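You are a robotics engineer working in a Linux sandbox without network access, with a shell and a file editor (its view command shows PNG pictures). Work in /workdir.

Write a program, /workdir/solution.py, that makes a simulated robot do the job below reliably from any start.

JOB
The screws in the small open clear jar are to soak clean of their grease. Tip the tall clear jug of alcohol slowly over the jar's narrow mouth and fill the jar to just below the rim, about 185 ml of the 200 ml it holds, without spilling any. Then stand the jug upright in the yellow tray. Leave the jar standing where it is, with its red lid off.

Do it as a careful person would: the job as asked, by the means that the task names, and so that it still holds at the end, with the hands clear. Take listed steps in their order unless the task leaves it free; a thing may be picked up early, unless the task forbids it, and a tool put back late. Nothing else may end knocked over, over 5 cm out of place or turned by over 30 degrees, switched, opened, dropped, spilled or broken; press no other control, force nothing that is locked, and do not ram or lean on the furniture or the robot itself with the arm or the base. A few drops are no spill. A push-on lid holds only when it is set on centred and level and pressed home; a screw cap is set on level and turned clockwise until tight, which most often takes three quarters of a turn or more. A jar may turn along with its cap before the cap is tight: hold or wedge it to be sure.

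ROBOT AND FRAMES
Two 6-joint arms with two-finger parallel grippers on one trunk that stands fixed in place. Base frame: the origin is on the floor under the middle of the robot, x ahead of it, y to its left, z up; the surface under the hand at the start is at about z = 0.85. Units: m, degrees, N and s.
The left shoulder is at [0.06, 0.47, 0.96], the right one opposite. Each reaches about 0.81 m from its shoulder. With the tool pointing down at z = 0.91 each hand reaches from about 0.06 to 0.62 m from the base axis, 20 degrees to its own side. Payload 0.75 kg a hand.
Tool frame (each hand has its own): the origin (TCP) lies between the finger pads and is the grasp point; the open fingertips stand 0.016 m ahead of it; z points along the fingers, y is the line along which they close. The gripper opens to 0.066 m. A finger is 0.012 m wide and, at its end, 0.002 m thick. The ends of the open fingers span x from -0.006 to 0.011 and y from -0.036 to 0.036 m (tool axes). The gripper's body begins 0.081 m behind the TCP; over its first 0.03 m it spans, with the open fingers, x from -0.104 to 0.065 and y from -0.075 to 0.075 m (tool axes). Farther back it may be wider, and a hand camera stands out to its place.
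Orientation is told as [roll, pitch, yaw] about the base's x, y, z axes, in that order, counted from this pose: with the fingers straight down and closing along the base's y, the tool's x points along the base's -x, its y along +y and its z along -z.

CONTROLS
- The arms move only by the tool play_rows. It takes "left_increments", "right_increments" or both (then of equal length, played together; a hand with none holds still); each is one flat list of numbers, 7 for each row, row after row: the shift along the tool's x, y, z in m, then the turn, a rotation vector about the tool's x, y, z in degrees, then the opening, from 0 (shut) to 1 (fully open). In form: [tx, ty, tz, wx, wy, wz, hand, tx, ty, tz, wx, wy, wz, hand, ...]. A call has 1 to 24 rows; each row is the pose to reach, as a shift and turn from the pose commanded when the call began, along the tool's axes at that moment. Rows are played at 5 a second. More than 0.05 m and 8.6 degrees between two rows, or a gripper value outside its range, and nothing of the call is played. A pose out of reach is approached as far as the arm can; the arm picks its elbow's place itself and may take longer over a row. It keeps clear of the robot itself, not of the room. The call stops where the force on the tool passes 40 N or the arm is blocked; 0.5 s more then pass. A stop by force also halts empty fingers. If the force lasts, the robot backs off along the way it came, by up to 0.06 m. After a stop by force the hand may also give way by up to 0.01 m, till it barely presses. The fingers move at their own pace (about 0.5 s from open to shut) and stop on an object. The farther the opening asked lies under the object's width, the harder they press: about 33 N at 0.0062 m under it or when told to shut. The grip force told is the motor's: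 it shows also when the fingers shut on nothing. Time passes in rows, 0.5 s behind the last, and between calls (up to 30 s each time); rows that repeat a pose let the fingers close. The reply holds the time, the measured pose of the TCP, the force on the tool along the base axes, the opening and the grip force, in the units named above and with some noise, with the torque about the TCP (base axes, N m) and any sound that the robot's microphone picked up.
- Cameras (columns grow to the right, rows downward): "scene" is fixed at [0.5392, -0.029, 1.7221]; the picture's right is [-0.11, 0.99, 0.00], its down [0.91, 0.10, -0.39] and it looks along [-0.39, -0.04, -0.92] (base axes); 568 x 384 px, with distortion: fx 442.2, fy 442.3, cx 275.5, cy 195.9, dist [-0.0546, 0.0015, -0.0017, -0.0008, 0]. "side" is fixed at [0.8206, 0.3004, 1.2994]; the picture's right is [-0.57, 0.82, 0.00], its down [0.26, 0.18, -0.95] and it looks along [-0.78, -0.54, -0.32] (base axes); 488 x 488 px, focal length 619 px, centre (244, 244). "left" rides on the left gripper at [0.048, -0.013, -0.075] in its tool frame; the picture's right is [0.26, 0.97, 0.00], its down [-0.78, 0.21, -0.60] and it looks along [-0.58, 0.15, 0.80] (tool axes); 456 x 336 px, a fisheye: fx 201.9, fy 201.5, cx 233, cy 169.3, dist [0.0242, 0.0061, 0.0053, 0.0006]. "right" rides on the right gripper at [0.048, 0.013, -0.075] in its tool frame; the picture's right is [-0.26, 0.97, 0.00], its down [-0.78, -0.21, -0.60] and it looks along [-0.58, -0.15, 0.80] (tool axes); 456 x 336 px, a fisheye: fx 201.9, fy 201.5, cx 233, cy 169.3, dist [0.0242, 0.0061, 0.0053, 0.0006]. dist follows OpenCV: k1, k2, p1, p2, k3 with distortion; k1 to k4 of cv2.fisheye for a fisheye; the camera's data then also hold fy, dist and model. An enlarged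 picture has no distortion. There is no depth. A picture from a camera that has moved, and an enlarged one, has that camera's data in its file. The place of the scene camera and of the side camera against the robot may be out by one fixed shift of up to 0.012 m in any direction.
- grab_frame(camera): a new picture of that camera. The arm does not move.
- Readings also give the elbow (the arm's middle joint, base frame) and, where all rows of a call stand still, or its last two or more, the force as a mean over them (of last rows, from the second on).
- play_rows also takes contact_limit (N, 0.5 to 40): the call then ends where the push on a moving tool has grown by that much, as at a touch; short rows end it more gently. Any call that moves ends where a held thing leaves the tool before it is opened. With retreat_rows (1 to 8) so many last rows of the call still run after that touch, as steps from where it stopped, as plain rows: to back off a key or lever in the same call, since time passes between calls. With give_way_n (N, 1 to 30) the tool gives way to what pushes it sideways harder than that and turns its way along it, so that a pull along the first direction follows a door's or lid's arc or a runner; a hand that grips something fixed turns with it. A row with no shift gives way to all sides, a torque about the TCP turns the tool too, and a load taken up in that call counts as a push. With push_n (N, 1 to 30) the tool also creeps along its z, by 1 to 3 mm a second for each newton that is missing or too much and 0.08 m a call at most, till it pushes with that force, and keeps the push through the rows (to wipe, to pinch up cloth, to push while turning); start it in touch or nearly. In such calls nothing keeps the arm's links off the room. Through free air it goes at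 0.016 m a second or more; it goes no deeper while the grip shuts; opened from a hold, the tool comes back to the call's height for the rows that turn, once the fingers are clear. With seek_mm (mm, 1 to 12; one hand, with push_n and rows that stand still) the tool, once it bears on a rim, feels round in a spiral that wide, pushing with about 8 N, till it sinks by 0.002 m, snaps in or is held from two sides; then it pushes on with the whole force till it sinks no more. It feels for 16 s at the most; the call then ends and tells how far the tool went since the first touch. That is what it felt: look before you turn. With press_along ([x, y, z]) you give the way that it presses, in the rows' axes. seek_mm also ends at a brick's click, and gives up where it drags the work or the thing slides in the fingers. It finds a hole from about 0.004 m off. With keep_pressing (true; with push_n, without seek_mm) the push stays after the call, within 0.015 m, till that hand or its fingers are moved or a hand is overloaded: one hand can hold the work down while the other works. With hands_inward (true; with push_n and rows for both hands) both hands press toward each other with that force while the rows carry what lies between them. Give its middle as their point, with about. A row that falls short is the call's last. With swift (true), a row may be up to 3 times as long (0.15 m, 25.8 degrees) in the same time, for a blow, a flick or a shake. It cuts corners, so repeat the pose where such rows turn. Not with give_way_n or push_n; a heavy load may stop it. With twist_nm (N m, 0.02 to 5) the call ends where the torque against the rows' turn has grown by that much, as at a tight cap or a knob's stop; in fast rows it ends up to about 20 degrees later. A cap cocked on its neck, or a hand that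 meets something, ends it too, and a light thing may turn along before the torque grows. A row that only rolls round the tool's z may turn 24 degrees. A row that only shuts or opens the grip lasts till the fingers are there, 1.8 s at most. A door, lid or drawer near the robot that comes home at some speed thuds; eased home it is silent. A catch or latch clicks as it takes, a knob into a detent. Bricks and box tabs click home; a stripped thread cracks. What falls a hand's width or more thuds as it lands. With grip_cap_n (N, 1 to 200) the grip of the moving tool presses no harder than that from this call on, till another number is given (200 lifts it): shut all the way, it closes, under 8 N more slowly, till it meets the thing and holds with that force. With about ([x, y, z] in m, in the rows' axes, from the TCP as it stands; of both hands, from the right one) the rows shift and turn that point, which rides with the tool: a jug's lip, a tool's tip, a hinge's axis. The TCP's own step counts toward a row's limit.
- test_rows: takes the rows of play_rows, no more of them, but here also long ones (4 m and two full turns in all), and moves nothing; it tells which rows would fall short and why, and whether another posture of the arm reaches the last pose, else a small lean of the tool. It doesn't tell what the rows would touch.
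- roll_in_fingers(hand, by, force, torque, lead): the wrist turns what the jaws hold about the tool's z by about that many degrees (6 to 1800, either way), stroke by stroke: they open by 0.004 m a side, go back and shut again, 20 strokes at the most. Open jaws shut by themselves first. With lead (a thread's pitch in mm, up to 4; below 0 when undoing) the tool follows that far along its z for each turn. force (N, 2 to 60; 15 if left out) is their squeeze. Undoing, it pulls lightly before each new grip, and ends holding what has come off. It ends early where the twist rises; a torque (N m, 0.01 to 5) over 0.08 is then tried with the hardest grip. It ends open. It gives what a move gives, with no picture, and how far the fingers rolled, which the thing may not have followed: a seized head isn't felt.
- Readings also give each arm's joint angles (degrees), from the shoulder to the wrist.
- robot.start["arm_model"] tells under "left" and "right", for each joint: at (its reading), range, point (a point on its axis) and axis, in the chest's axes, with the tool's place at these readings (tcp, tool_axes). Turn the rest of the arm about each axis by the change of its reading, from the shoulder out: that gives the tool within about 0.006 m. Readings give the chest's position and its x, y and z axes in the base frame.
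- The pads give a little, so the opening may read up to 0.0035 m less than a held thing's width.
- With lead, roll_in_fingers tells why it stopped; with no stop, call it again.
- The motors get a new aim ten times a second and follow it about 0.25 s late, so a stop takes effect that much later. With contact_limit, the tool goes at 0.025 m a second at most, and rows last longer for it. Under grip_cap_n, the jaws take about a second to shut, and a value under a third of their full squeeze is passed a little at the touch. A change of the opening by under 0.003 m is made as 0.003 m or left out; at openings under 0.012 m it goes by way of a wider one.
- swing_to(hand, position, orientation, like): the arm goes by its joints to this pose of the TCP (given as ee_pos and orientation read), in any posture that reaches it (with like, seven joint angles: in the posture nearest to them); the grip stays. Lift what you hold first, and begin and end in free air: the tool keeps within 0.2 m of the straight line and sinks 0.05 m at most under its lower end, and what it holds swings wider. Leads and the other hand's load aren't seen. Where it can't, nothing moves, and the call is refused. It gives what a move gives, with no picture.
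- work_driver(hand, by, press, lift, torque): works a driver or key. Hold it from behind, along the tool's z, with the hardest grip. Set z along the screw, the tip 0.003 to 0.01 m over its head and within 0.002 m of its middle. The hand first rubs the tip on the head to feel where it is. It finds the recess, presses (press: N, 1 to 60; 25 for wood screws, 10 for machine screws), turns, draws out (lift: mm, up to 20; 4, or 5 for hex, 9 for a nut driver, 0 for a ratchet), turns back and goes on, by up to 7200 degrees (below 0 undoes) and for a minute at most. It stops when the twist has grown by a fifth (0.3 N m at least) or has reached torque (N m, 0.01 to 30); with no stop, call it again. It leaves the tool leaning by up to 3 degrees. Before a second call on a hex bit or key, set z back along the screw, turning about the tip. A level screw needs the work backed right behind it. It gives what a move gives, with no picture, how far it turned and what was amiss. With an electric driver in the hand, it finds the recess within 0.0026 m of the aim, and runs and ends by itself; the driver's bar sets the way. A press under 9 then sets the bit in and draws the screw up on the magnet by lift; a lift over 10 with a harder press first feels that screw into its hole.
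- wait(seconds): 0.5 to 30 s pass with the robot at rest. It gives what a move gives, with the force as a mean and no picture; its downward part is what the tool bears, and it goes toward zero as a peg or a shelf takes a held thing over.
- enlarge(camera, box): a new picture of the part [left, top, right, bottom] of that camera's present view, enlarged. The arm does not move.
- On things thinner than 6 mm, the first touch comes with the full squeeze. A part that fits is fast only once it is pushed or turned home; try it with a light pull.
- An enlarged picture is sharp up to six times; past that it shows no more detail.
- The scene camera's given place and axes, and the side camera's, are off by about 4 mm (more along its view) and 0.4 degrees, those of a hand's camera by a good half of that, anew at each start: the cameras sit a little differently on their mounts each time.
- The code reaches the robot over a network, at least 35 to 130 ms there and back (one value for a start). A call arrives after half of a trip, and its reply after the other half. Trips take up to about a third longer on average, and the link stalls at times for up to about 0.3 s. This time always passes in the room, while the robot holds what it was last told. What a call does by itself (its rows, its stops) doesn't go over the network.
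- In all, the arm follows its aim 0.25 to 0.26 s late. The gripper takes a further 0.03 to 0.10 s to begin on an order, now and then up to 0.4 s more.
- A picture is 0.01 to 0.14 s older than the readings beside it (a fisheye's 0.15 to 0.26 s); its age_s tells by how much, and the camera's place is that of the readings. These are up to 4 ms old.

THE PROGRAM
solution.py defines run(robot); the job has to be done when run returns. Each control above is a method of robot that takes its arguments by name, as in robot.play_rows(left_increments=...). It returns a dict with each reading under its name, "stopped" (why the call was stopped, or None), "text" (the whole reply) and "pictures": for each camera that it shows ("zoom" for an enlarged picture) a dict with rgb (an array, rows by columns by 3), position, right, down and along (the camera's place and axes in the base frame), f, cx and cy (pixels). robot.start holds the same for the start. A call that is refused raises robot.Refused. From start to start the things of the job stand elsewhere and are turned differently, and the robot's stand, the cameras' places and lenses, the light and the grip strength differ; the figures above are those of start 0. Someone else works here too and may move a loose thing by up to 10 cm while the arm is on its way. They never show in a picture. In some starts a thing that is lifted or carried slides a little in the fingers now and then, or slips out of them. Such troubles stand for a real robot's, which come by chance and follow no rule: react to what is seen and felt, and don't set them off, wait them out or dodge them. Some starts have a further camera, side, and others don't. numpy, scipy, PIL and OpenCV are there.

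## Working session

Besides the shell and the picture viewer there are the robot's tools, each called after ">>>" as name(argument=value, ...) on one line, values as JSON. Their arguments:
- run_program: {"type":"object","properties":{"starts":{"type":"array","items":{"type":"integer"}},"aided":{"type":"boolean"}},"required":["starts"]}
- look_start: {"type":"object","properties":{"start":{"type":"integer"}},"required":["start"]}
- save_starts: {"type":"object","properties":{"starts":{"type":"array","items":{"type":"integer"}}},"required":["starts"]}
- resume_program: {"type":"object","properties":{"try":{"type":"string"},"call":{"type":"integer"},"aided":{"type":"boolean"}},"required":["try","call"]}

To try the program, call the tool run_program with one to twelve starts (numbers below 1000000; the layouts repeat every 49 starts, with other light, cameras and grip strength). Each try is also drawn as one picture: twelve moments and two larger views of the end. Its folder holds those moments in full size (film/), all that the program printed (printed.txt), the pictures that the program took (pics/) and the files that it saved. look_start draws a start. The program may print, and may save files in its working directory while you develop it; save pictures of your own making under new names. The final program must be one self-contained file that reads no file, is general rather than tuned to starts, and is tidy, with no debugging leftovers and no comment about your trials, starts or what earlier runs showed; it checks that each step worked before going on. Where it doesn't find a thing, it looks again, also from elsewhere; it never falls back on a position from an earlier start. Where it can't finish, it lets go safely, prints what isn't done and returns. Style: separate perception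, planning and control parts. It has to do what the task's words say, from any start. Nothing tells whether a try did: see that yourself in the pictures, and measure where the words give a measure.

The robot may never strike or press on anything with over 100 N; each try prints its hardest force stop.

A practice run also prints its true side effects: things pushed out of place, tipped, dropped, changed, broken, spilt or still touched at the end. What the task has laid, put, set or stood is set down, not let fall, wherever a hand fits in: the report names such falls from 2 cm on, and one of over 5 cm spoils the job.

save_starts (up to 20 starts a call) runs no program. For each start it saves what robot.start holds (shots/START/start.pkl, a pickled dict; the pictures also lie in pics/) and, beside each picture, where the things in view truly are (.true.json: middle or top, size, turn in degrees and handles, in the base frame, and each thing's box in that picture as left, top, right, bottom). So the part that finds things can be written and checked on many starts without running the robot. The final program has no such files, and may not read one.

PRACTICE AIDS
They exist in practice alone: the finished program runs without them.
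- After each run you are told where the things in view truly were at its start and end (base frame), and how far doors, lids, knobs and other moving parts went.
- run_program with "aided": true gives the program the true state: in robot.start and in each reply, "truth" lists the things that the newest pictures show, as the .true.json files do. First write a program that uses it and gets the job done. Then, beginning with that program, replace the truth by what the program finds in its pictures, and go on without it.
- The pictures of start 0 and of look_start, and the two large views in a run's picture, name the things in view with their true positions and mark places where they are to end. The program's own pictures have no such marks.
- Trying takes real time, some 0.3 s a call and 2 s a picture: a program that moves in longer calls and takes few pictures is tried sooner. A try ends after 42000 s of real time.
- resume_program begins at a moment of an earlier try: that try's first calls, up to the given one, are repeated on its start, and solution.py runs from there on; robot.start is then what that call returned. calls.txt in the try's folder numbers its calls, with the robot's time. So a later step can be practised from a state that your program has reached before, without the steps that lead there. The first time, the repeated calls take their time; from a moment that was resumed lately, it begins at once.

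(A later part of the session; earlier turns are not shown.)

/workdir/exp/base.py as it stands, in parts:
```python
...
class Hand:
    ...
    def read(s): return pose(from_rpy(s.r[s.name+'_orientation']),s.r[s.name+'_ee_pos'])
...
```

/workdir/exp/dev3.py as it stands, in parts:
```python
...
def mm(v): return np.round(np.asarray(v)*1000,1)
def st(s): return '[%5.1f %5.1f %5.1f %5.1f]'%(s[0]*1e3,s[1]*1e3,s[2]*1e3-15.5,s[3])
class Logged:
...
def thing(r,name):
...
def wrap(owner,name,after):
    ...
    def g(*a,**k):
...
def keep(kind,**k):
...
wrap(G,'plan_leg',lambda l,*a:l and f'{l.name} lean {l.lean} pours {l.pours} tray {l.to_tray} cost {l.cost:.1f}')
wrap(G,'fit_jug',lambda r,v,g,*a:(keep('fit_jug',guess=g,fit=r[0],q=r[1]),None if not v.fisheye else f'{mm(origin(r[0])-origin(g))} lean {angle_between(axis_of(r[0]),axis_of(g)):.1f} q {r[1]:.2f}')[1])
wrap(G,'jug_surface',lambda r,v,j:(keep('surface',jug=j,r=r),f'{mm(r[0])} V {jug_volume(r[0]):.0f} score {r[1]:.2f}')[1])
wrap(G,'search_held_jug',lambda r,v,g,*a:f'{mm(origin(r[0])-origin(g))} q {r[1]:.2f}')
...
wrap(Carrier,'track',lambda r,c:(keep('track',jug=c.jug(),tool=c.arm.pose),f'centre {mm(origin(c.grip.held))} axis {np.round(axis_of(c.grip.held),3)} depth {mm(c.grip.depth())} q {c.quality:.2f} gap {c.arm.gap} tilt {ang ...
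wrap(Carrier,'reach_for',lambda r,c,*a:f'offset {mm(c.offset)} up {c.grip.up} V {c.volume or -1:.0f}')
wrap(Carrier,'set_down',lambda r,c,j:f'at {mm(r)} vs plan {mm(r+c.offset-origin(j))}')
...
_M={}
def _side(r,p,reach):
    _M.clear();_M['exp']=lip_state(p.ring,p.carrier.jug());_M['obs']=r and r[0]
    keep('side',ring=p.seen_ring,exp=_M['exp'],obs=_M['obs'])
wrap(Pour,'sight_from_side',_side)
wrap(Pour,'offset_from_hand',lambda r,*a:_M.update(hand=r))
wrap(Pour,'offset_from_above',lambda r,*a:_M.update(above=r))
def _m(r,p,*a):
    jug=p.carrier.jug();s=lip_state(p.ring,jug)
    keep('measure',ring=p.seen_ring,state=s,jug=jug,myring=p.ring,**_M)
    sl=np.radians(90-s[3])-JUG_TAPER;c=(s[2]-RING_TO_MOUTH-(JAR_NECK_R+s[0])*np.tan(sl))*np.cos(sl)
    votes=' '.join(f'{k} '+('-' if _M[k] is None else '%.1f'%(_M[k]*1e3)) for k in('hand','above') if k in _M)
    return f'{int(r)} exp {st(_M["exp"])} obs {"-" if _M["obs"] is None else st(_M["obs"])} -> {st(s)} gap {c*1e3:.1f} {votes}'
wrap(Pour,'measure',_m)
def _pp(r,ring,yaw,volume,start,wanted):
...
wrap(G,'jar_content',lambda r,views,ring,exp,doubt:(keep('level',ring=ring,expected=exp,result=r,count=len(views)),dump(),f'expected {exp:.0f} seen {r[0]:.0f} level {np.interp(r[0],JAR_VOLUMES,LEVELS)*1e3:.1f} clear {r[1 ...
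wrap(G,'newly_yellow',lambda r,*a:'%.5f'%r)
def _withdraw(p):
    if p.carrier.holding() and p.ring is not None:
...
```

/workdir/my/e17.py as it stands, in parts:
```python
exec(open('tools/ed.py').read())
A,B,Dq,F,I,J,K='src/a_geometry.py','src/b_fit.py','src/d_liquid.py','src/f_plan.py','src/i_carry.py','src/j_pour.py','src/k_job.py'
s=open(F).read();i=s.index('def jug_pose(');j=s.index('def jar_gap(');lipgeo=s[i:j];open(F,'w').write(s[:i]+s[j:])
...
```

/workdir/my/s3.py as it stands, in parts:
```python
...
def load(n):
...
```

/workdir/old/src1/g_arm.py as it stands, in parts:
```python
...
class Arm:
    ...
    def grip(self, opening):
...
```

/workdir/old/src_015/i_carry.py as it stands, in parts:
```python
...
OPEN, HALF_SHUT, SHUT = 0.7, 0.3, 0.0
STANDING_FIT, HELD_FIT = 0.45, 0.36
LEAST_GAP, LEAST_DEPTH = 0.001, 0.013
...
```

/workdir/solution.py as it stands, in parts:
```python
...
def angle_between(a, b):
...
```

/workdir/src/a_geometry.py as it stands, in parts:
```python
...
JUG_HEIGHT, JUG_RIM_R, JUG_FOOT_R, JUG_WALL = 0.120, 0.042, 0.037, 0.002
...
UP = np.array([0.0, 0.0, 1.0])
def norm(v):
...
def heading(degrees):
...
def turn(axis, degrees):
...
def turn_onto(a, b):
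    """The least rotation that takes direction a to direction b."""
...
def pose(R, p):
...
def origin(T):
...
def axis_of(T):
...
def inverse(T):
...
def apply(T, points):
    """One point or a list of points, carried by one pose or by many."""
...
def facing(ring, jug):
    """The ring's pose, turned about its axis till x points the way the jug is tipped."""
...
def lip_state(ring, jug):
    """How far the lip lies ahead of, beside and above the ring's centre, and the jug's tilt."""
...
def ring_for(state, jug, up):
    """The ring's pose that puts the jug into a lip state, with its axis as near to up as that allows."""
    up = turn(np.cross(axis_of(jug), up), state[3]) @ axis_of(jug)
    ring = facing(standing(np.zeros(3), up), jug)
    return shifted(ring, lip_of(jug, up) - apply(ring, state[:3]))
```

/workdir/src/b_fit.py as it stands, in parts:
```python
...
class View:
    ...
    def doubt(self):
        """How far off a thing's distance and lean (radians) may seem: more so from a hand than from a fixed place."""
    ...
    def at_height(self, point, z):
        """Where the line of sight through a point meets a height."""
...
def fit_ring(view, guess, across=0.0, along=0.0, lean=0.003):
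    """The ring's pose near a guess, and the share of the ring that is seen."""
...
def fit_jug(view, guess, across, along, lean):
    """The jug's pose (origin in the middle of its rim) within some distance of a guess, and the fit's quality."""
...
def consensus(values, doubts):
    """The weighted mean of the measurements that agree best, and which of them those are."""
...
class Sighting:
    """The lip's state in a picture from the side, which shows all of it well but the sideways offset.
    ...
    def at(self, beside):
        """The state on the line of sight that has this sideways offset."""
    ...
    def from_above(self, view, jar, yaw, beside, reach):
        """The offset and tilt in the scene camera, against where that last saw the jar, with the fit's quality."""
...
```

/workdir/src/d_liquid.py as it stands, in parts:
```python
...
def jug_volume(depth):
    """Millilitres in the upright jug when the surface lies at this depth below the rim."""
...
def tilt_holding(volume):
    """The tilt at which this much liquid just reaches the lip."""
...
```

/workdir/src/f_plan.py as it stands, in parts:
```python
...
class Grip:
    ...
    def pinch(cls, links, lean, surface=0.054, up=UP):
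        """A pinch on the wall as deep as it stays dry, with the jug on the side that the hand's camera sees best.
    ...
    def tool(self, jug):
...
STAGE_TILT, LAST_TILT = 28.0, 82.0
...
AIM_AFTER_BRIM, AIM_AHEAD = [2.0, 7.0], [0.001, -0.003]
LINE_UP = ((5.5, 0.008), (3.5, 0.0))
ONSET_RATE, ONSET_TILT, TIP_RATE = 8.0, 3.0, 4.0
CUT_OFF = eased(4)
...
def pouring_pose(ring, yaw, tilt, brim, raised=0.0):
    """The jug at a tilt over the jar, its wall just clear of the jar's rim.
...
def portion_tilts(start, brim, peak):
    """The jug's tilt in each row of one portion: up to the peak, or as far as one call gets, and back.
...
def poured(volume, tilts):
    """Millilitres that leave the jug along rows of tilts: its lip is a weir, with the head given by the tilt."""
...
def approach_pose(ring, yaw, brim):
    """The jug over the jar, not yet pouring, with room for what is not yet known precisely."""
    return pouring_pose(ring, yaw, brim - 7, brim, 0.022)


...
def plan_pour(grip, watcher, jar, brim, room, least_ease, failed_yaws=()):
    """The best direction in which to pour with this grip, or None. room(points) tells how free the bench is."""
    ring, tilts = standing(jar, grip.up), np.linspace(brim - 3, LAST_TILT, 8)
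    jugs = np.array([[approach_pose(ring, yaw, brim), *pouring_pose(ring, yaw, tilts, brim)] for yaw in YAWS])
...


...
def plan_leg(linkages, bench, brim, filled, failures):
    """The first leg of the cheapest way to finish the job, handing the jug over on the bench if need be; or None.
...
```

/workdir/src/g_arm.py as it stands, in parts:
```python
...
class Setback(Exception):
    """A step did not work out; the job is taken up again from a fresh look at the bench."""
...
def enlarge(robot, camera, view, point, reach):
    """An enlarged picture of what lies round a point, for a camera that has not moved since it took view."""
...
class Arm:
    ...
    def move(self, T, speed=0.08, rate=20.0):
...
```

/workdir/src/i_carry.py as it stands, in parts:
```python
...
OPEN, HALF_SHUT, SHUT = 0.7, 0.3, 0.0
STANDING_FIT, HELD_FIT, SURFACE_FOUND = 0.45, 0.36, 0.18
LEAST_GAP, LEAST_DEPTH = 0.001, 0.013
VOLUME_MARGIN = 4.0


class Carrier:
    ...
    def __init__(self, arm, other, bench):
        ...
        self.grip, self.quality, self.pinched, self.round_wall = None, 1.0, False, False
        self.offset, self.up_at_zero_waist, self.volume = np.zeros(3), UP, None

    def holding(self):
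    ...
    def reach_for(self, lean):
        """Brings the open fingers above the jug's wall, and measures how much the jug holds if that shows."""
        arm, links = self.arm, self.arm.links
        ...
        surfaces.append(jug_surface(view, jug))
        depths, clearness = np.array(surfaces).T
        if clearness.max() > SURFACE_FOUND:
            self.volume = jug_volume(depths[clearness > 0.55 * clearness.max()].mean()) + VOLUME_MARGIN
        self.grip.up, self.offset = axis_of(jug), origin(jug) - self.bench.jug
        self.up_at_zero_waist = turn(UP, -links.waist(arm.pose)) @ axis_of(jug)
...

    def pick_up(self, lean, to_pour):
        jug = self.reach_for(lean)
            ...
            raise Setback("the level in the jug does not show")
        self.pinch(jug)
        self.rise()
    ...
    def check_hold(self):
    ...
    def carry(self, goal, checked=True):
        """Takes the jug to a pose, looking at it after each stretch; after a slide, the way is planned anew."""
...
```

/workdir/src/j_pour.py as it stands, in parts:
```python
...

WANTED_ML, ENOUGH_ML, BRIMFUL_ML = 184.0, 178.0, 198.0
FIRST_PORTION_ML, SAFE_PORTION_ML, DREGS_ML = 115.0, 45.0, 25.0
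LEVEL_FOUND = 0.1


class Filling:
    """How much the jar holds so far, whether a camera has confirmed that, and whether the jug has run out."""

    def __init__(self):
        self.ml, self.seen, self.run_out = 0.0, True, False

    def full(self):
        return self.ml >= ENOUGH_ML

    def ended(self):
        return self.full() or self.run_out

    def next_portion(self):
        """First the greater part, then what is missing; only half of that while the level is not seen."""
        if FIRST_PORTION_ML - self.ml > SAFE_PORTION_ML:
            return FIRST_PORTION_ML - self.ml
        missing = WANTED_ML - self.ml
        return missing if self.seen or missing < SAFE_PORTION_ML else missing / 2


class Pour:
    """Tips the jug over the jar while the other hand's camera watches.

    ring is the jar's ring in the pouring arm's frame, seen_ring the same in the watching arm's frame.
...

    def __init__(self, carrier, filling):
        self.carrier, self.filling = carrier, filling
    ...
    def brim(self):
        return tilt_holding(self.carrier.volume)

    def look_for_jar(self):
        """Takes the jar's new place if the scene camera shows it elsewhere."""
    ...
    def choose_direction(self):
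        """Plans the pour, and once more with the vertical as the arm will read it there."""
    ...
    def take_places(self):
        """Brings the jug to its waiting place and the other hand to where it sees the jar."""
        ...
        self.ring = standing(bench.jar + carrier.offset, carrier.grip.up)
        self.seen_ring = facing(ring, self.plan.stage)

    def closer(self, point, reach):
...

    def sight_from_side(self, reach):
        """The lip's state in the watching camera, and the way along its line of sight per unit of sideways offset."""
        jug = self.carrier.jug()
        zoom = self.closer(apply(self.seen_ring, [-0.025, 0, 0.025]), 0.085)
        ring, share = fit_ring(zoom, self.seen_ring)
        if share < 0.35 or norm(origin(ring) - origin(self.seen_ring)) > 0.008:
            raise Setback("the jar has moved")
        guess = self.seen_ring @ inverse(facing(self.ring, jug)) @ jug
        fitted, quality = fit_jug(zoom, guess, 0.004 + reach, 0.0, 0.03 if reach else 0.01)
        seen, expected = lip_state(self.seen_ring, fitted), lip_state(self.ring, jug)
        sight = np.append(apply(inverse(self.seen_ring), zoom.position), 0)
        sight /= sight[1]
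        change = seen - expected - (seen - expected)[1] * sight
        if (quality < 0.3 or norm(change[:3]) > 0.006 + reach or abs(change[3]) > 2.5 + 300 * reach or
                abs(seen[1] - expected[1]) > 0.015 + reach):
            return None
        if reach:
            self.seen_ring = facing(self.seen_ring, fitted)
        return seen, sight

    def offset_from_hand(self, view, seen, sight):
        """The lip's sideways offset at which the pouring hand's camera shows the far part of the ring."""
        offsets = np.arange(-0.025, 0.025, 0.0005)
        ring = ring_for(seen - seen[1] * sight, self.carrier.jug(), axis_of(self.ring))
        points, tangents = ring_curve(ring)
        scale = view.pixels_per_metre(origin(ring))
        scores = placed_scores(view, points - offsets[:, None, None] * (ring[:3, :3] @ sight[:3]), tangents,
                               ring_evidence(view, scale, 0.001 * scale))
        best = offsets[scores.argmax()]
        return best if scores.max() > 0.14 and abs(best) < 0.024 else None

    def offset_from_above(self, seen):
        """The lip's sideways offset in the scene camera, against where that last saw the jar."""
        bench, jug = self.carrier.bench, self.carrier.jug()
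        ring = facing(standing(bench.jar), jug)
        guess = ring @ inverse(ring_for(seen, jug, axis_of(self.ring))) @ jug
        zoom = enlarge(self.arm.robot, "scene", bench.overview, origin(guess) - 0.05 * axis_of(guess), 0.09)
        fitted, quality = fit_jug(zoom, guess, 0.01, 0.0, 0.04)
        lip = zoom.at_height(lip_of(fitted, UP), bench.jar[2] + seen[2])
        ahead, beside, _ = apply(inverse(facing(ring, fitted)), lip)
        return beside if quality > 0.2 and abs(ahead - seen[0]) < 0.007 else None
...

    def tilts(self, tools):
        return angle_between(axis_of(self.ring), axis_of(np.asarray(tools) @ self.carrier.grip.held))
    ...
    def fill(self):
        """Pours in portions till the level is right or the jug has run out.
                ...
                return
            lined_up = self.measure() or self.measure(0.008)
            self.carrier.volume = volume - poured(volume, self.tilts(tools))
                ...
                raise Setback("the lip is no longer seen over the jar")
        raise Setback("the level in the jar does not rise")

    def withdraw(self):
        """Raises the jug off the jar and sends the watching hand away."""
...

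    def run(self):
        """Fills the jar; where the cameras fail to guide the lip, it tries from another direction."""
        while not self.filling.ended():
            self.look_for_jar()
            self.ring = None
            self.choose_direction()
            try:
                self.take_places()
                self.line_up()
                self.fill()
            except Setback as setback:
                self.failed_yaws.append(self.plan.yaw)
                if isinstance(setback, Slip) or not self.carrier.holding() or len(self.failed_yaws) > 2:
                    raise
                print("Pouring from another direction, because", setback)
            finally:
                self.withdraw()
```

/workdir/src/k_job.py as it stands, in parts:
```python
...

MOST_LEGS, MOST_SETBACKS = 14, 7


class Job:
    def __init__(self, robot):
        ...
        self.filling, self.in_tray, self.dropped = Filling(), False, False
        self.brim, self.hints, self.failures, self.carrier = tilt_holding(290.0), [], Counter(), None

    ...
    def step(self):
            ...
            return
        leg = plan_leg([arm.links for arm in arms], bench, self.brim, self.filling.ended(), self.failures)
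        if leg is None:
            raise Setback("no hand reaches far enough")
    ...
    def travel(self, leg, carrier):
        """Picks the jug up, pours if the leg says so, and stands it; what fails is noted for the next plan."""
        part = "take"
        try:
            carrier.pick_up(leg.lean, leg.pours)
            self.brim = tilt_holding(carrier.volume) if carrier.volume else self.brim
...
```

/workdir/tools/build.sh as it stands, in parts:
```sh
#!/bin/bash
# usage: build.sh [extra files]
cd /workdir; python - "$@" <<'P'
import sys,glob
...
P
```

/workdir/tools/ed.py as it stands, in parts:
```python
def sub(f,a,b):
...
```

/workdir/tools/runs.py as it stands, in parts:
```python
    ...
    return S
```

View /workdir/my/a.png

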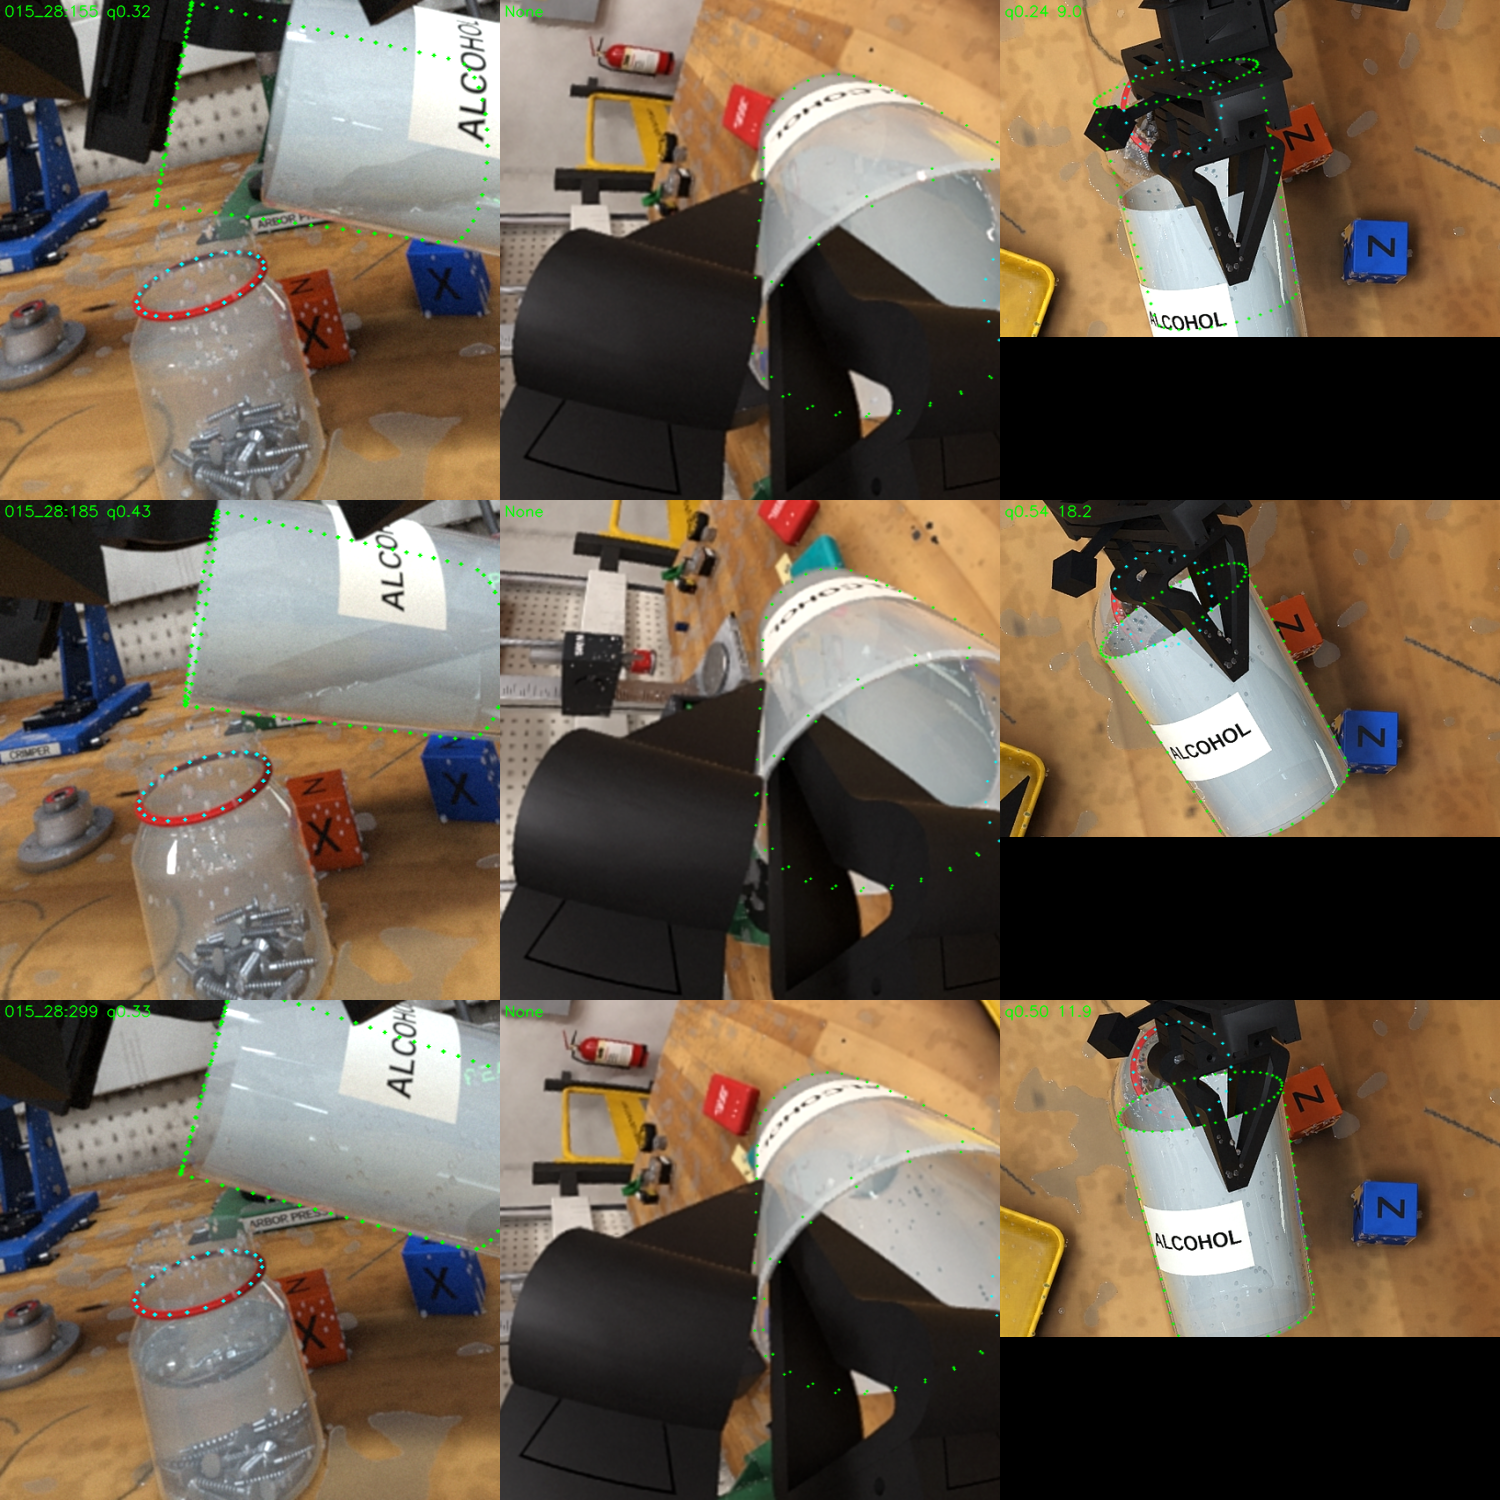

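```bash
cd /workdir; cat > my/e18.py <<'E'
exec(open('tools/ed.py').read())
A,B,Dq,F,I,J,K='src/a_geometry.py','src/b_fit.py','src/d_liquid.py','src/f_plan.py','src/i_carry.py','src/j_pour.py','src/k_job.py'
# ---- pour
between(J,'WANTED_ML, ENOUGH','    def full(self):','''WANTED_ML, ENOUGH_ML, BRIMFUL_ML = 184.0, 178.0, 198.0
FIRST_PORTION_ML, SAFE_PORTION_ML, DREGS_ML, VOLUME_MARGIN = 115.0, 45.0, 25.0, 5.0
SURFACE_FOUND, LEVEL_FOUND = 0.18, 0.1
FAR, NEAR = 0.032, 0.008


class Filling:
    """What is known of the liquid.

    ml is in the jar, and seen tells whether a camera has confirmed that. totals lists each sighting of the jug's
    level as the millilitres in both vessels and how clearly the level showed.
    """

    def __init__(self):
        self.ml, self.seen, self.run_out, self.totals = 0.0, True, False, []

    def note_surfaces(self, surfaces):
        self.totals += [(jug_volume(depth) + self.ml, clearness) for depth, clearness in surfaces
                        if clearness > SURFACE_FOUND]

    def in_jug(self):
        """Millilitres in the jug, erring high: then the flow starts late rather than early."""
        if not self.totals:
            raise Setback("the level in the jug does not show")
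        totals, clearness = np.array(self.totals).T
        return consensus(totals, 3 / clearness)[0] - self.ml + VOLUME_MARGIN

''')
between(J,'    def __init__(self, carrier, filling):','    def look_for_jar','''    def __init__(self, carrier, filling, failed_yaws):
        self.carrier, self.filling, self.failed_yaws = carrier, filling, failed_yaws
        self.arm, self.watcher = carrier.arm, carrier.other
        self.plan = self.wide = self.ring = self.seen_ring = self.volume = None

    def brim(self):
        return tilt_holding(self.volume)

''')
sub(J,'self.seen_ring = facing(ring, self.plan.stage)','self.seen_ring = pose(turn_onto(UP, axis_of(ring)) @ turn(UP, self.plan.yaw), origin(ring))')
between(J,'    def sight_from_side(','    def tilts(self','''    def sight_from_side(self, reach):
        jug = self.carrier.jug()
        guess = self.seen_ring @ inverse(facing(self.ring, jug)) @ jug
        middle = 0.75 * apply(guess, -0.5 * JUG_HEIGHT * UP) + 0.25 * origin(self.seen_ring)
        zoom = self.closer(middle, 0.095 + reach / 2)
        ring, share = fit_ring(zoom, self.seen_ring)
        if share < 0.35 or norm(origin(ring) - origin(self.seen_ring)) > 0.008:
            raise Setback("the jar has moved")
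        return Sighting(zoom, self.seen_ring, guess, reach)

    def sight_from_above(self, sighting, beside, reach):
        bench, yaw = self.carrier.bench, self.plan.yaw
        middle = bench.jar + turn(UP, yaw) @ sighting.at(beside)[:3] - 0.065 * heading(yaw)
        zoom = enlarge(self.arm.robot, "scene", bench.overview, middle, 0.095 + reach / 2)
        return sighting.from_above(zoom, bench.jar, yaw, beside, reach + 0.008)

    def measure(self, reach):
        """Updates the ring's pose, searching so far from what is expected; tells whether the cameras agree.

        Three cameras and the arm's own readings vote on the lip's sideways offset and on the tilt.
        """
        view = self.carrier.check_hold()
        jug, up = self.carrier.jug(), axis_of(self.ring)
        expected, sighting = lip_state(self.ring, jug), self.sight_from_side(reach)
        if sighting.quality < 0.28 or norm((sighting.at(expected[1]) - expected)[:3]) > reach + 0.004:
            return False
        offsets = [(expected[1], 0.4 * reach), (sighting.state[1], 0.008)]
        tilts = [(expected[3], 0.3 + 40 * reach), (sighting.state[3], 0.9)]
        from_hand = sighting.from_hand(view, jug, up)
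        if from_hand is not None:
            offsets.append((from_hand, 0.0035))
        beside, tilt, quality = self.sight_from_above(sighting, expected[1], reach)
        if quality > 0.25:
            offsets.append((beside, 0.002 if quality > 0.45 else 0.004))
        if quality > 0.45:
            tilts.append((tilt, 0.6))
        beside, agree = consensus(*zip(*offsets))
        state = np.append(sighting.at(beside)[:3], consensus(*zip(*tilts))[0])
        self.ring = ring_for(state, jug, up)
        return bool(agree[2:].any() and agree.sum() > 1)

    def locate(self, reach):
        if not (self.measure(reach) or self.measure(max(reach, 2 * NEAR))):
            raise Setback("the cameras do not agree on where the lip is")

    def line_up(self):
        """Brings the lip down over the mouth, at a tilt safely short of pouring."""
        yaw, brim = self.plan.yaw, self.brim()
        self.carrier.carry(approach_pose(self.ring, yaw, brim))
        self.locate(FAR)
        for short, raised in LINE_UP:
            jug = pouring_pose(self.ring, yaw, brim - short, brim, raised)
            self.arm.move(self.carrier.grip.tool(jug), 0.02, 4.0)
            self.locate(NEAR)

''')
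s=open(J).read().replace('self.carrier.volume','self.volume').replace('carrier.volume','self.volume');open(J,'w').write(s)
between(J,'            lined_up = self.measure()','        raise Setback("the level in the jar does not rise")','''            self.locate(NEAR)
            self.volume = volume - poured(volume, self.tilts(tools))
''')
between(J,'    def run(self):',None,'''    def run(self):
        """Fills the jar; where the cameras fail to guide the lip, it tries from another direction."""
        for last in (False, False, True):
            self.volume, self.ring = self.filling.in_jug(), None
            self.look_for_jar()
            self.choose_direction()
            try:
                self.take_places()
                self.line_up()
                return self.fill()
            except Setback as setback:
                if isinstance(setback, Slip) or not self.carrier.holding():
                    raise
                self.failed_yaws.append(self.plan.yaw)
                if last or self.filling.ended():
                    raise
                print("Pouring from another direction, because", setback)
            finally:
                self.withdraw()
''')
# ---- carry
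sub(I,'STANDING_FIT, HELD_FIT, SURFACE_FOUND = 0.45, 0.36, 0.18','STANDING_FIT, HELD_FIT = 0.45, 0.36')
sub(I,'VOLUME_MARGIN = 4.0\n','')
sub(I,'self.offset, self.up_at_zero_waist, self.volume = np.zeros(3), UP, None','self.offset, self.up_at_zero_waist = np.zeros(3), UP')
sub(I,'"""Brings the open fingers above the jug\'s wall, and measures how much the jug holds if that shows."""','"""Brings the open fingers above the jug\'s wall; returns its pose and two sightings of the level in it."""')
between(I,'        depths, clearness = np.array(surfaces).T','        self.grip.up, self.offset =','')
sub(I,'''@ axis_of(jug)
        return jug
''','''@ axis_of(jug)
        return jug, surfaces
''')
between(I,'    def pick_up(','        self.pinch(jug)','    def pick_up(self, jug):\n')
# ---- job
sub(K,'self.brim, self.hints, self.failures, self.carrier = tilt_holding(290.0), [], Counter(), None','self.hints, self.failures, self.failed_yaws, self.carrier = [], Counter(), [], None')
sub(K,'''        leg = plan_leg([arm.links for arm in arms], bench, self.brim, self.filling.ended(), self.failures)
''','''        brim = tilt_holding(self.filling.in_jug() if self.filling.totals else USUAL_JUG_ML)
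        leg = plan_leg([arm.links for arm in arms], bench, brim, self.filling.ended(), self.failures)
''')
sub(K,'MOST_LEGS, MOST_SETBACKS = 14, 7','MOST_LEGS, MOST_SETBACKS = 14, 7\nUSUAL_JUG_ML = 290.0')
between(K,'            carrier.pick_up(leg.lean','                part = "take"\n            self.hints','''            jug, surfaces = carrier.reach_for(leg.lean)
            self.filling.note_surfaces(surfaces)
            if leg.pours and not self.filling.totals:
                raise Setback("the level in the jug does not show")
            carrier.pick_up(jug)
            if leg.pours:
                part = "pour"
                Pour(carrier, self.filling, self.failed_yaws).run()
''')
between(J,'        if not self.totals:','        totals, clearness','')
# ---- plan
sub(F,'LINE_UP = ((5.5, 0.008), (3.5, 0.0))','APPROACH, LINE_UP = (10.0, 0.022), ((8.0, 0.008), (6.5, 0.0))')
sub(F,'ONSET_RATE, ONSET_TILT, TIP_RATE = 8.0, 3.0, 4.0','ONSET_RATE, ONSET_TILT, TIP_RATE = 10.0, 3.0, 4.4')
sub(F,'return pouring_pose(ring, yaw, brim - 7, brim, 0.022)','short, raised = APPROACH\n    return pouring_pose(ring, yaw, brim - short, brim, raised)')
sub(F,'np.linspace(brim - 3, LAST_TILT, 8)','np.linspace(brim - LINE_UP[-1][0], LAST_TILT, 8)')
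E
python my/e18.py; cat src/j_pour.py | sed -n 36,250p | head -60; python - <<'E'
exec(open('/workdir/tools/runs.py').read())
for V in (230,280,330):
    b=tilt_holding(V);t=portion_tilts(b-6.5,b,90);a=poured(V,[b-6.5,*t]);b2=tilt_holding(V-a);t2=portion_tilts(t[-1],b2,90)
    print(V,'%.1f'%b,len(t),'%.1f first %.0f brim2 %.1f start2 %.1f max second %.0f'%(t.max(),a,b2,t[-1],poured(V-a,[t[-1],*t2])))
E
```

```text
        if FIRST_PORTION_ML - self.ml > SAFE_PORTION_ML:
            return FIRST_PORTION_ML - self.ml
        missing = WANTED_ML - self.ml
        return missing if self.seen or missing < SAFE_PORTION_ML else missing / 2


class Pour:
    """Tips the jug over the jar while the other hand's camera watches.

    ring is the jar's ring in the pouring arm's frame, seen_ring the same in the watching arm's frame.
    """

    def __init__(self, carrier, filling, failed_yaws):
        self.carrier, self.filling, self.failed_yaws = carrier, filling, failed_yaws
        self.arm, self.watcher = carrier.arm, carrier.other
        self.plan = self.wide = self.ring = self.seen_ring = self.volume = None

    def brim(self):
        return tilt_holding(self.volume)

    def look_for_jar(self):
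        """Takes the jar's new place if the scene camera shows it elsewhere."""
        robot, bench = self.arm.robot, self.carrier.bench
        scene = take_picture(robot, "scene")
        jar = find_jar(scene, lambda point, reach: enlarge(robot, "scene", scene, point, reach))
        if jar is not None and 0.005 < norm(jar - bench.jar) < 0.13:
            bench.jar = jar

    def choose_direction(self):
        """Plans the pour, and once more with the vertical as the arm will read it there."""
        carrier, bench, grip = self.carrier, self.carrier.bench, self.carrier.grip
        jar = bench.jar + carrier.offset
        grip.up = carrier.up_at(pose(TOOL_DOWN, jar))
        for again in (False, True):
            if again:
                grip.up = carrier.up_at(grip.skewed(self.plan.skew).tool(self.plan.stage))
            self.plan = plan_pour(grip, self.watcher.links, jar, self.brim(), bench.clutter.room, LEAST_EASE,
                                  self.failed_yaws)
            if self.plan is None:
                raise Setback("the jar is out of reach")

    def take_places(self):
        """Brings the jug to its waiting place and the other hand to where it sees the jar."""
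        carrier, bench = self.carrier, self.carrier.bench
        carrier.grip = carrier.grip.skewed(self.plan.skew)
        carrier.carry(self.plan.stage)
        self.watcher.swing(self.plan.watch)
        self.wide = self.watcher.look()
        ring, share = fit_ring(self.closer(bench.jar, 0.12), standing(bench.jar), 0.075, 0.03, 0.1)
        if share > 0.3:
            ring, share = fit_ring(self.closer(origin(ring), 0.05), ring, 0.006, 0.015, 0.1)
        if share < JAR_FOUND:
            raise Setback("the jar is not where it stood")
        self.ring = standing(bench.jar + carrier.offset, carrier.grip.up)
        self.seen_ring = pose(turn_onto(UP, axis_of(ring)) @ turn(UP, self.plan.yaw), origin(ring))

    def closer(self, point, reach):
        return enlarge(self.arm.robot, self.watcher.name, self.wide, point, reach)

    def sight_from_side(self, reach):
230 58.6 24 75.1 first 113 brim2 69.5 start2 64.1 max second 95
280 53.6 24 70.0 first 111 brim2 64.3 start2 59.0 max second 109
330 47.3 24 63.8 first 96 brim2 58.2 start2 52.8 max second 118
```

```bash
cd /workdir; cp exp/dev3.py exp/dev4.py; python - <<'E'
exec(open('tools/ed.py').read())
f='exp/dev4.py'
sub(f,"up {c.grip.up} V {c.volume or -1:.0f}')","up {c.grip.up}')")
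between(f,"wrap(G,'fit_jug'","wrap(G,'jug_surface'","""wrap(G,'search_jug',lambda r,v,g,*a:(keep('fit_jug',guess=g[len(g)//2],fit=r[0],q=r[1]),None if not v.fisheye else f'{mm(origin(r[0])-origin(g[0]))} lean {angle_between(axis_of(r[0]),axis_of(g[0])):.1f} q {r[1]:.2f}')[1])
""")
between(f,"def _side(r,p,reach):","def _m(r,p,*a):","""def _side(r,p,reach):
    _M.clear();_M['exp']=lip_state(p.ring,p.carrier.jug());_M['obs']=r.state;_M['q']=r.quality
    keep('side',ring=p.seen_ring,exp=_M['exp'],obs=_M['obs'])
wrap(Pour,'sight_from_side',_side)
wrap(Sighting,'from_hand',lambda r,*a:_M.update(hand=r))
wrap(Sighting,'from_above',lambda r,*a:_M.update(above=r))
""")
between(f,"    votes=' '.join","wrap(Pour,'measure'","""    votes='hand '+('-' if _M.get('hand') is None else '%.1f'%(_M['hand']*1e3))+(' above %.1f %.1f q%.2f'%(_M['above'][0]*1e3,*_M['above'][1:]) if 'above' in _M else '')
    true=(thing(p.arm.robot.last,"alcohol jug") or {}).get("tilt","")
    return f'{int(r)} exp {st(_M["exp"])} obs {st(_M["obs"])} q{_M["q"]:.2f} -> {st(s)} gap {c*1e3:.1f} {votes} true {true}'
""")
sub(f,"keep('measure',ring","keep('measure',yaw=p.plan.yaw,held=p.carrier.grip.held,up=p.carrier.grip.up,sag=p.arm.sag,command=p.arm.command,volume=p.volume,wide={k:v for k,v in vars(p.wide).items() if k!='rgb'},jar=p.carrier.bench.jar,ring")
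sub(f,"wrap(G,'newly_yellow',lambda r,*a:'%.5f'%r)\n","")
E
tools/build.sh exp/dev4.py; python -m pyflakes solution.py 2>/dev/null | head; cat my/t9.py; cat my/t8.py; ls shots | wc -l; ls tools
```

```text
exec(open('tools/lib.py').read())
class Fake:
    """clutter from the truth"""
    def __init__(s,T):
        s.B=[(np.array(t['centre']),np.array(t['size'][:2])/2,t['yaw']) for t in T if t['name'] not in('alcohol jug','screw jar') and 0.85<t['centre'][2]<0.9]
    def room(s,p):
        d=np.minimum(p[...,0]-0.22,1.0)
        for c,h,y in s.B:
            q=np.abs((p-c)@turn(UP,y))[...,:2]-h;d=np.minimum(d,norm(np.maximum(q,0)))
        return d
def bench_of(s):
    T={}
    for g in glob.glob(f'shots/{s}/pics/*.true.json'):
        for t in json.load(open(g))['things']:
            if 'centre' in t and 'size' in t and 'yaw' in t: T[(t['name'],tuple(t['centre']))]=t
    L=list(T.values());N={t['name']:t for t in L}
    jug=np.array(N['alcohol jug']['centre'])+[0,0,.06];jar=np.array(N['screw jar']['centre']);jar[2]=.917;tr=N['kitting tray']
    return Bench(jug,jar,pose(turn(UP,tr['yaw']),np.array(tr['centre'])+[0,0,.015]),Fake(L),None)
start=pickle.load(open('shots/0/start.pkl','rb'));LK={n:Linkage(start,n) for n in('left','right')}
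def desc(g,w):
    if w is None: return 'X'
    j=w@g.held;f=apply(j,-JUG_HEIGHT*UP)
    return '[%d %d]'%(norm(np.diff(f,axis=0)).sum()*100,(f[:,2].max()-.85)*100)
def elb(g,J): return int(np.degrees(g.links.joints(g.tool(J))[...,2]).min())
if __name__=='__main__':
  for s in map(int,sys.argv[1:]):
    b=bench_of(s);filled=False;out=[];t0=time.time()
    hov=lambda j: shifted(j,-b.headroom(j)*UP)
    for k in range(6):
        leg=plan_leg(list(LK.values()),b,52,filled,Counter())
        if leg is None: out.append('NONE');break
        g=Grip.pinch(LK[leg.name],leg.lean);o=LK['left' if leg.name=='right' else 'right'];park=o.balls(o.tool(PARK_JOINTS))
        J,e=g.stand(b.jug);J=hov(J[0]);g=Grip.pinch(LK[leg.name],min(leg.lean,STEADY_LEAN));txt=f'{leg.name[0].upper()}{leg.lean} c{leg.cost:.1f} e{e[0]:.0f}'
        if leg.pours:
            P=plan_pour(g,o,b.jar,52,b.clutter.room,LEAST_EASE);filled=True
            T=g.tool(J);g=g.skewed(P.skew);J=T@g.held
            eye=apply(P.watch,o.camera)-b.jar
            w1=plan_carry(g,J,P.stage,b.jar,b.headroom,park);A=approach_pose(standing(b.jar),P.yaw,52)
            w2=plan_carry(g,P.stage,A,b.jar,b.headroom,o.balls(P.watch))
            w3=plan_carry(g,pouring_pose(standing(b.jar),P.yaw,68,70,0.004),P.stage,b.jar,b.headroom,o.balls(P.watch))
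            tl=np.linspace(50,82,8);PJ=pouring_pose(standing(b.jar),P.yaw,tl,52);rate=np.degrees(np.abs(np.diff(g.links.joints(g.tool(PJ)),axis=0))).max()/(tl[1]-tl[0])
            txt+=f' pour c{P.cost:.1f} sk{P.skew} el{elb(g,A)}/{elb(g,PJ)} r{rate:.1f} eye {wrapped(azimuth(eye)-P.yaw):.0f}/{norm(eye):.2f} '+''.join(desc(g,w) for w in(w1,w2,w3));J=P.stage
        G=best_stand(g,*tray_spots(b.tray)) if leg.to_tray else best_stand(g,b.free_spots()[0],leg.spot_costs)
        w=plan_carry(g,J,hov(G),b.jar,b.headroom,park)
        txt+=(' tray' if leg.to_tray else ' spot %.2f,%.2f'%(*origin(G)[:2],))+f' e{g.ease(G):.0f}'+desc(g,w)
        out.append(txt);b.jug=origin(G)
        if leg.to_tray: break
    print(s,' | '.join(out),'t %.1f'%(time.time()-t0),flush=True)
exec(open('tools/lib.py').read())
cam=sys.argv[1];ims=[]
for s in map(int,sys.argv[2:]):
    f=f'shots/{s}/pics/000_{cam}.png'
    if not os.path.exists(f): continue
    v=load(f);T={}
    for g in glob.glob(f'shots/{s}/pics/*.true.json'):
        for t in json.load(open(g))['things']: T[t['name']]=t
    jug=np.array(T['alcohol jug']['centre'])+[0,0,.06];jar=np.array(T['screw jar']['centre']);jar[2]=.917;tr=T['kitting tray']
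    t0=time.time()
    R=[fit_ring(v,standing(c),0.008) for c in jar_candidates(v)]
    J=[fit_jug(v,standing(c),0.02,0.0,0.01) for c in jug_candidates(v)]
    tray,q=find_tray(v);t0=time.time()-t0
    fm=lambda L,true:' '.join(('[%.2f]' if norm(origin(a)[:2]-true[:2])<0.03 else '%.2f')%b for a,b in L)
    print(s,'jar',fm(R,jar),'| jug',fm(J,jug),'| tray %.2f'%q,np.round((origin(tray)-tr['centre']-[0,0,.015])*1000),np.round((azimuth(tray[:3,0])-tr['yaw']+90)%180-90),'t %.1f'%t0)
    if len(ims)<12:
        c=Clutter(v,jug,jar);im=np.clip(from_above(v,v.rgb,0.86),0,255)[:,:,::-1].astype(np.uint8).copy()
        im[c.distance==0]=im[c.distance==0]//2+np.uint8([100,0,100]);im[np.abs(c.distance-0.06)<0.0015]=(0,255,0);ims.append(im[::-1,::-1].copy())
cv2.imwrite('my/a.png',tile(ims,3,600))
39
build.sh
ed.py
lib.py
list.py
mont.py
pic.py
runs.py
tile.py
zooms.py
```

```bash
cd /workdir; (python my/t9.py $(seq 0 2 38) > my/p0.txt & python my/t9.py $(seq 1 2 38) > my/p1.txt; wait); cat my/p0.txt my/p1.txt | sort -n | sed -E 's/ spot [0-9.,-]+//g; s/\[[0-9 ]+\]/./g' | cut -c1-190
cat > my/t10.py <<'E'
exec(open('tools/runs.py').read())
# survey jug quality on recorded zooms, old vs new outline
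qs=[]
for run in sorted(os.listdir('runs')):
    if run[:3] not in('015','016'): continue
    E=entries(run);seen=set()
    for e in E:
        if e['kind']=='fit_jug' and e['files'] and e['q']>0.5 and angle_between(axis_of(e['fit']),UP)<2 and e['files'][0] not in seen:
            v=load(e['files'][0])
            if not v.fisheye and v.dist is None and v.position[2]>1.5:
                seen.add(e['files'][0]);j,q=fit_jug(v,e['guess'],0.012,*v.doubt())
                qs.append((e['q'],q,norm((v.at_height(origin(j),.97)-v.at_height(origin(e['fit']),.97)))*1e3))
qs=np.array(qs);print(len(qs),np.percentile(qs,[0,5,50,95,100],axis=0))
E
python my/t10.py
```

```text
0 R10 c0.8 e31 pour c0.5 sk-20 el43/49 r1.1 eye 100/0.27 ... tray e50. t 4.2
1 R20 c3.8 e40 pour c2.0 sk-50 el42/52 r2.2 eye -115/0.35 ... tray e36. t 3.9
2 R10 c2.0 e53 pour c1.7 sk-50 el46/57 r2.0 eye -115/0.35 ... tray e51. t 4.3
3 R20 c4.1 e40 e35. | L20 c2.3 e22 pour c0.5 sk20 el54/47 r0.8 eye -115/0.23 ... tray e37. t 6.2
4 R0 c0.4 e40 pour c0.4 sk35 el57/62 r1.0 eye -85/0.23 ... tray e53. t 4.6
5 L0 c0.4 e25 pour c0.4 sk0 el65/74 r1.8 eye 100/0.31 ... tray e40. t 4.2
6 R0 c0.3 e44 pour c0.3 sk0 el59/69 r2.0 eye -100/0.27 ... tray e42. t 4.1
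7 L30 c4.3 e9 e25. | L0 c1.2 e37 pour c1.2 sk20 el45/59 r2.9 eye 85/0.27 ... tray e43. t 5.7
8 R20 c2.8 e43 e28. | L10 c0.9 e13 pour c0.4 sk0 el72/80 r2.2 eye 100/0.27 ... tray e55. t 6.6
9 R0 c0.4 e44 pour c0.4 sk0 el49/61 r1.9 eye -100/0.31 ... tray e42. t 4.4
10 R20 c3.1 e42 e28. | L10 c1.1 e13 pour c0.7 sk0 el57/67 r2.1 eye 100/0.35 ... tray e45. t 6.3
11 R0 c5.3 e24 e37. | L30 c3.8 e18 e34. | L10 c1.5 e49 pour c1.2 sk35 el47/57 r1.8 eye 115/0.35 ... tray e42. t 8.0
12 R0 c2.4 e31 e42. | L10 c0.9 e11 pour c0.5 sk0 el78/86 r2.4 eye 100/0.27 ... tray e51. t 6.6
13 R0 c0.8 e26 pour c0.8 sk50 el45/53 r1.2 eye -85/0.23 ... tray e54. t 4.4
14 R0 c4.5 e46 e32. | L30 c3.1 e12 e28. | L0 c0.6 e43 pour c0.6 sk20 el44/57 r2.3 eye 100/0.27 ... tray e40. t 8.1
15 R0 c1.3 e44 pour c1.3 sk50 el39/49 r1.2 eye -85/0.23 ... tray e52. t 4.0
16 R10 c2.0 e29 pour c1.7 sk-35 el40/53 r2.1 eye -115/0.35 ... tray e35. t 4.2
17 L30 c2.8 e13 e33. | L0 c0.4 e47 pour c0.4 sk0 el55/65 r1.6 eye 100/0.31 ... tray e40. t 6.8
18 R0 c0.4 e39 pour c0.4 sk35 el59/64 r1.0 eye -85/0.23 ... tray e54. t 4.1
19 R0 c0.4 e44 pour c0.4 sk0 el46/58 r1.7 eye -100/0.31 ... tray e53. t 4.3
20 R10 c1.0 e53 pour c0.7 sk-35 el44/51 r1.2 eye 115/0.23 ... tray e50. t 4.2
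21 R10 c2.3 e36 pour c2.0 sk-50 el41/53 r2.4 eye -100/0.35 ... tray e37. t 3.8
22 R10 c3.8 e52 e35. | L0 c2.3 e29 pour c0.9 sk-35 el48/53 r1.0 eye 55/0.23 ... e41. | R10 c0.1 e20 tray e46. t 7.6
23 R20 c3.0 e39 e32. | L10 c1.1 e48 pour c0.4 sk0 el50/53 r0.9 eye -115/0.27 ... tray e27. t 6.3
24 R20 c3.7 e43 pour c2.0 sk-50 el44/54 r2.6 eye -115/0.35 ... tray e38. t 4.1
25 R10 c3.2 e36 pour c2.6 sk-50 el36/49 r2.2 eye -115/0.35 ... tray e40. t 4.0
26 R0 c0.4 e39 pour c0.4 sk0 el48/60 r1.6 eye -100/0.31 ... tray e55. t 4.3
27 R10 c2.3 e48 pour c2.0 sk-50 el39/51 r2.1 eye -100/0.35 ... tray e52. t 3.7
28 R20 c4.5 e39 e38. | L30 c2.8 e15 e25. | L0 c0.4 e33 pour c0.4 sk0 el60/71 r2.3 eye 85/0.27 ... tray e40. t 7.9
29 R10 c2.5 e51 pour c2.2 sk-50 el40/52 r2.1 eye -115/0.35 ... tray e51. t 4.1
30 R20 c3.3 e46 pour c1.4 sk-35 el36/44 r1.4 eye 115/0.23 ... tray e40. t 3.7
31 R0 c0.4 e38 pour c0.4 sk0 el46/58 r2.0 eye -85/0.31 ... tray e56. t 4.3
32 R0 c5.0 e21 e32. | L30 c3.4 e12 e32. | L0 c0.9 e47 pour c0.8 sk-50 el49/57 r1.3 eye 85/0.23 ... tray e39. t 8.0
33 R10 c0.9 e52 pour c0.6 sk-35 el46/53 r1.2 eye 115/0.23 ... tray e48. t 4.1
34 R20 c3.3 e38 e28. | L10 c1.3 e13 pour c0.8 sk-50 el67/75 r1.2 eye 85/0.23 ... tray e54. t 6.3
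35 R10 c3.9 e29 e28. | L20 c2.2 e14 e26. | L0 c0.5 e37 pour c0.5 sk0 el63/74 r2.3 eye 100/0.27 ... tray e40. t 8.3
36 R20 c2.9 e30 e28. | L10 c1.0 e13 pour c0.5 sk-20 el75/84 r2.3 eye 100/0.27 ... tray e37. t 6.5
37 R10 c4.6 e27 e28. | L20 c2.7 e14 pour c0.9 sk20 el47/41 r0.8 eye -115/0.23 ... tray e39. t 5.8
38 R20 c4.8 e41 e25. | L30 c2.8 e16 e25. | L0 c0.4 e39 pour c0.4 sk0 el55/66 r2.1 eye 100/0.27 ... tray e41. t 8.8
158 [[ 0.5162  0.      0.0069]
 [ 0.6154  0.      0.039 ]
 [ 0.75    0.3586  0.9122]
 [ 0.8084  0.8366 18.1465]
 [ 0.8303  0.86   33.9619]]
```

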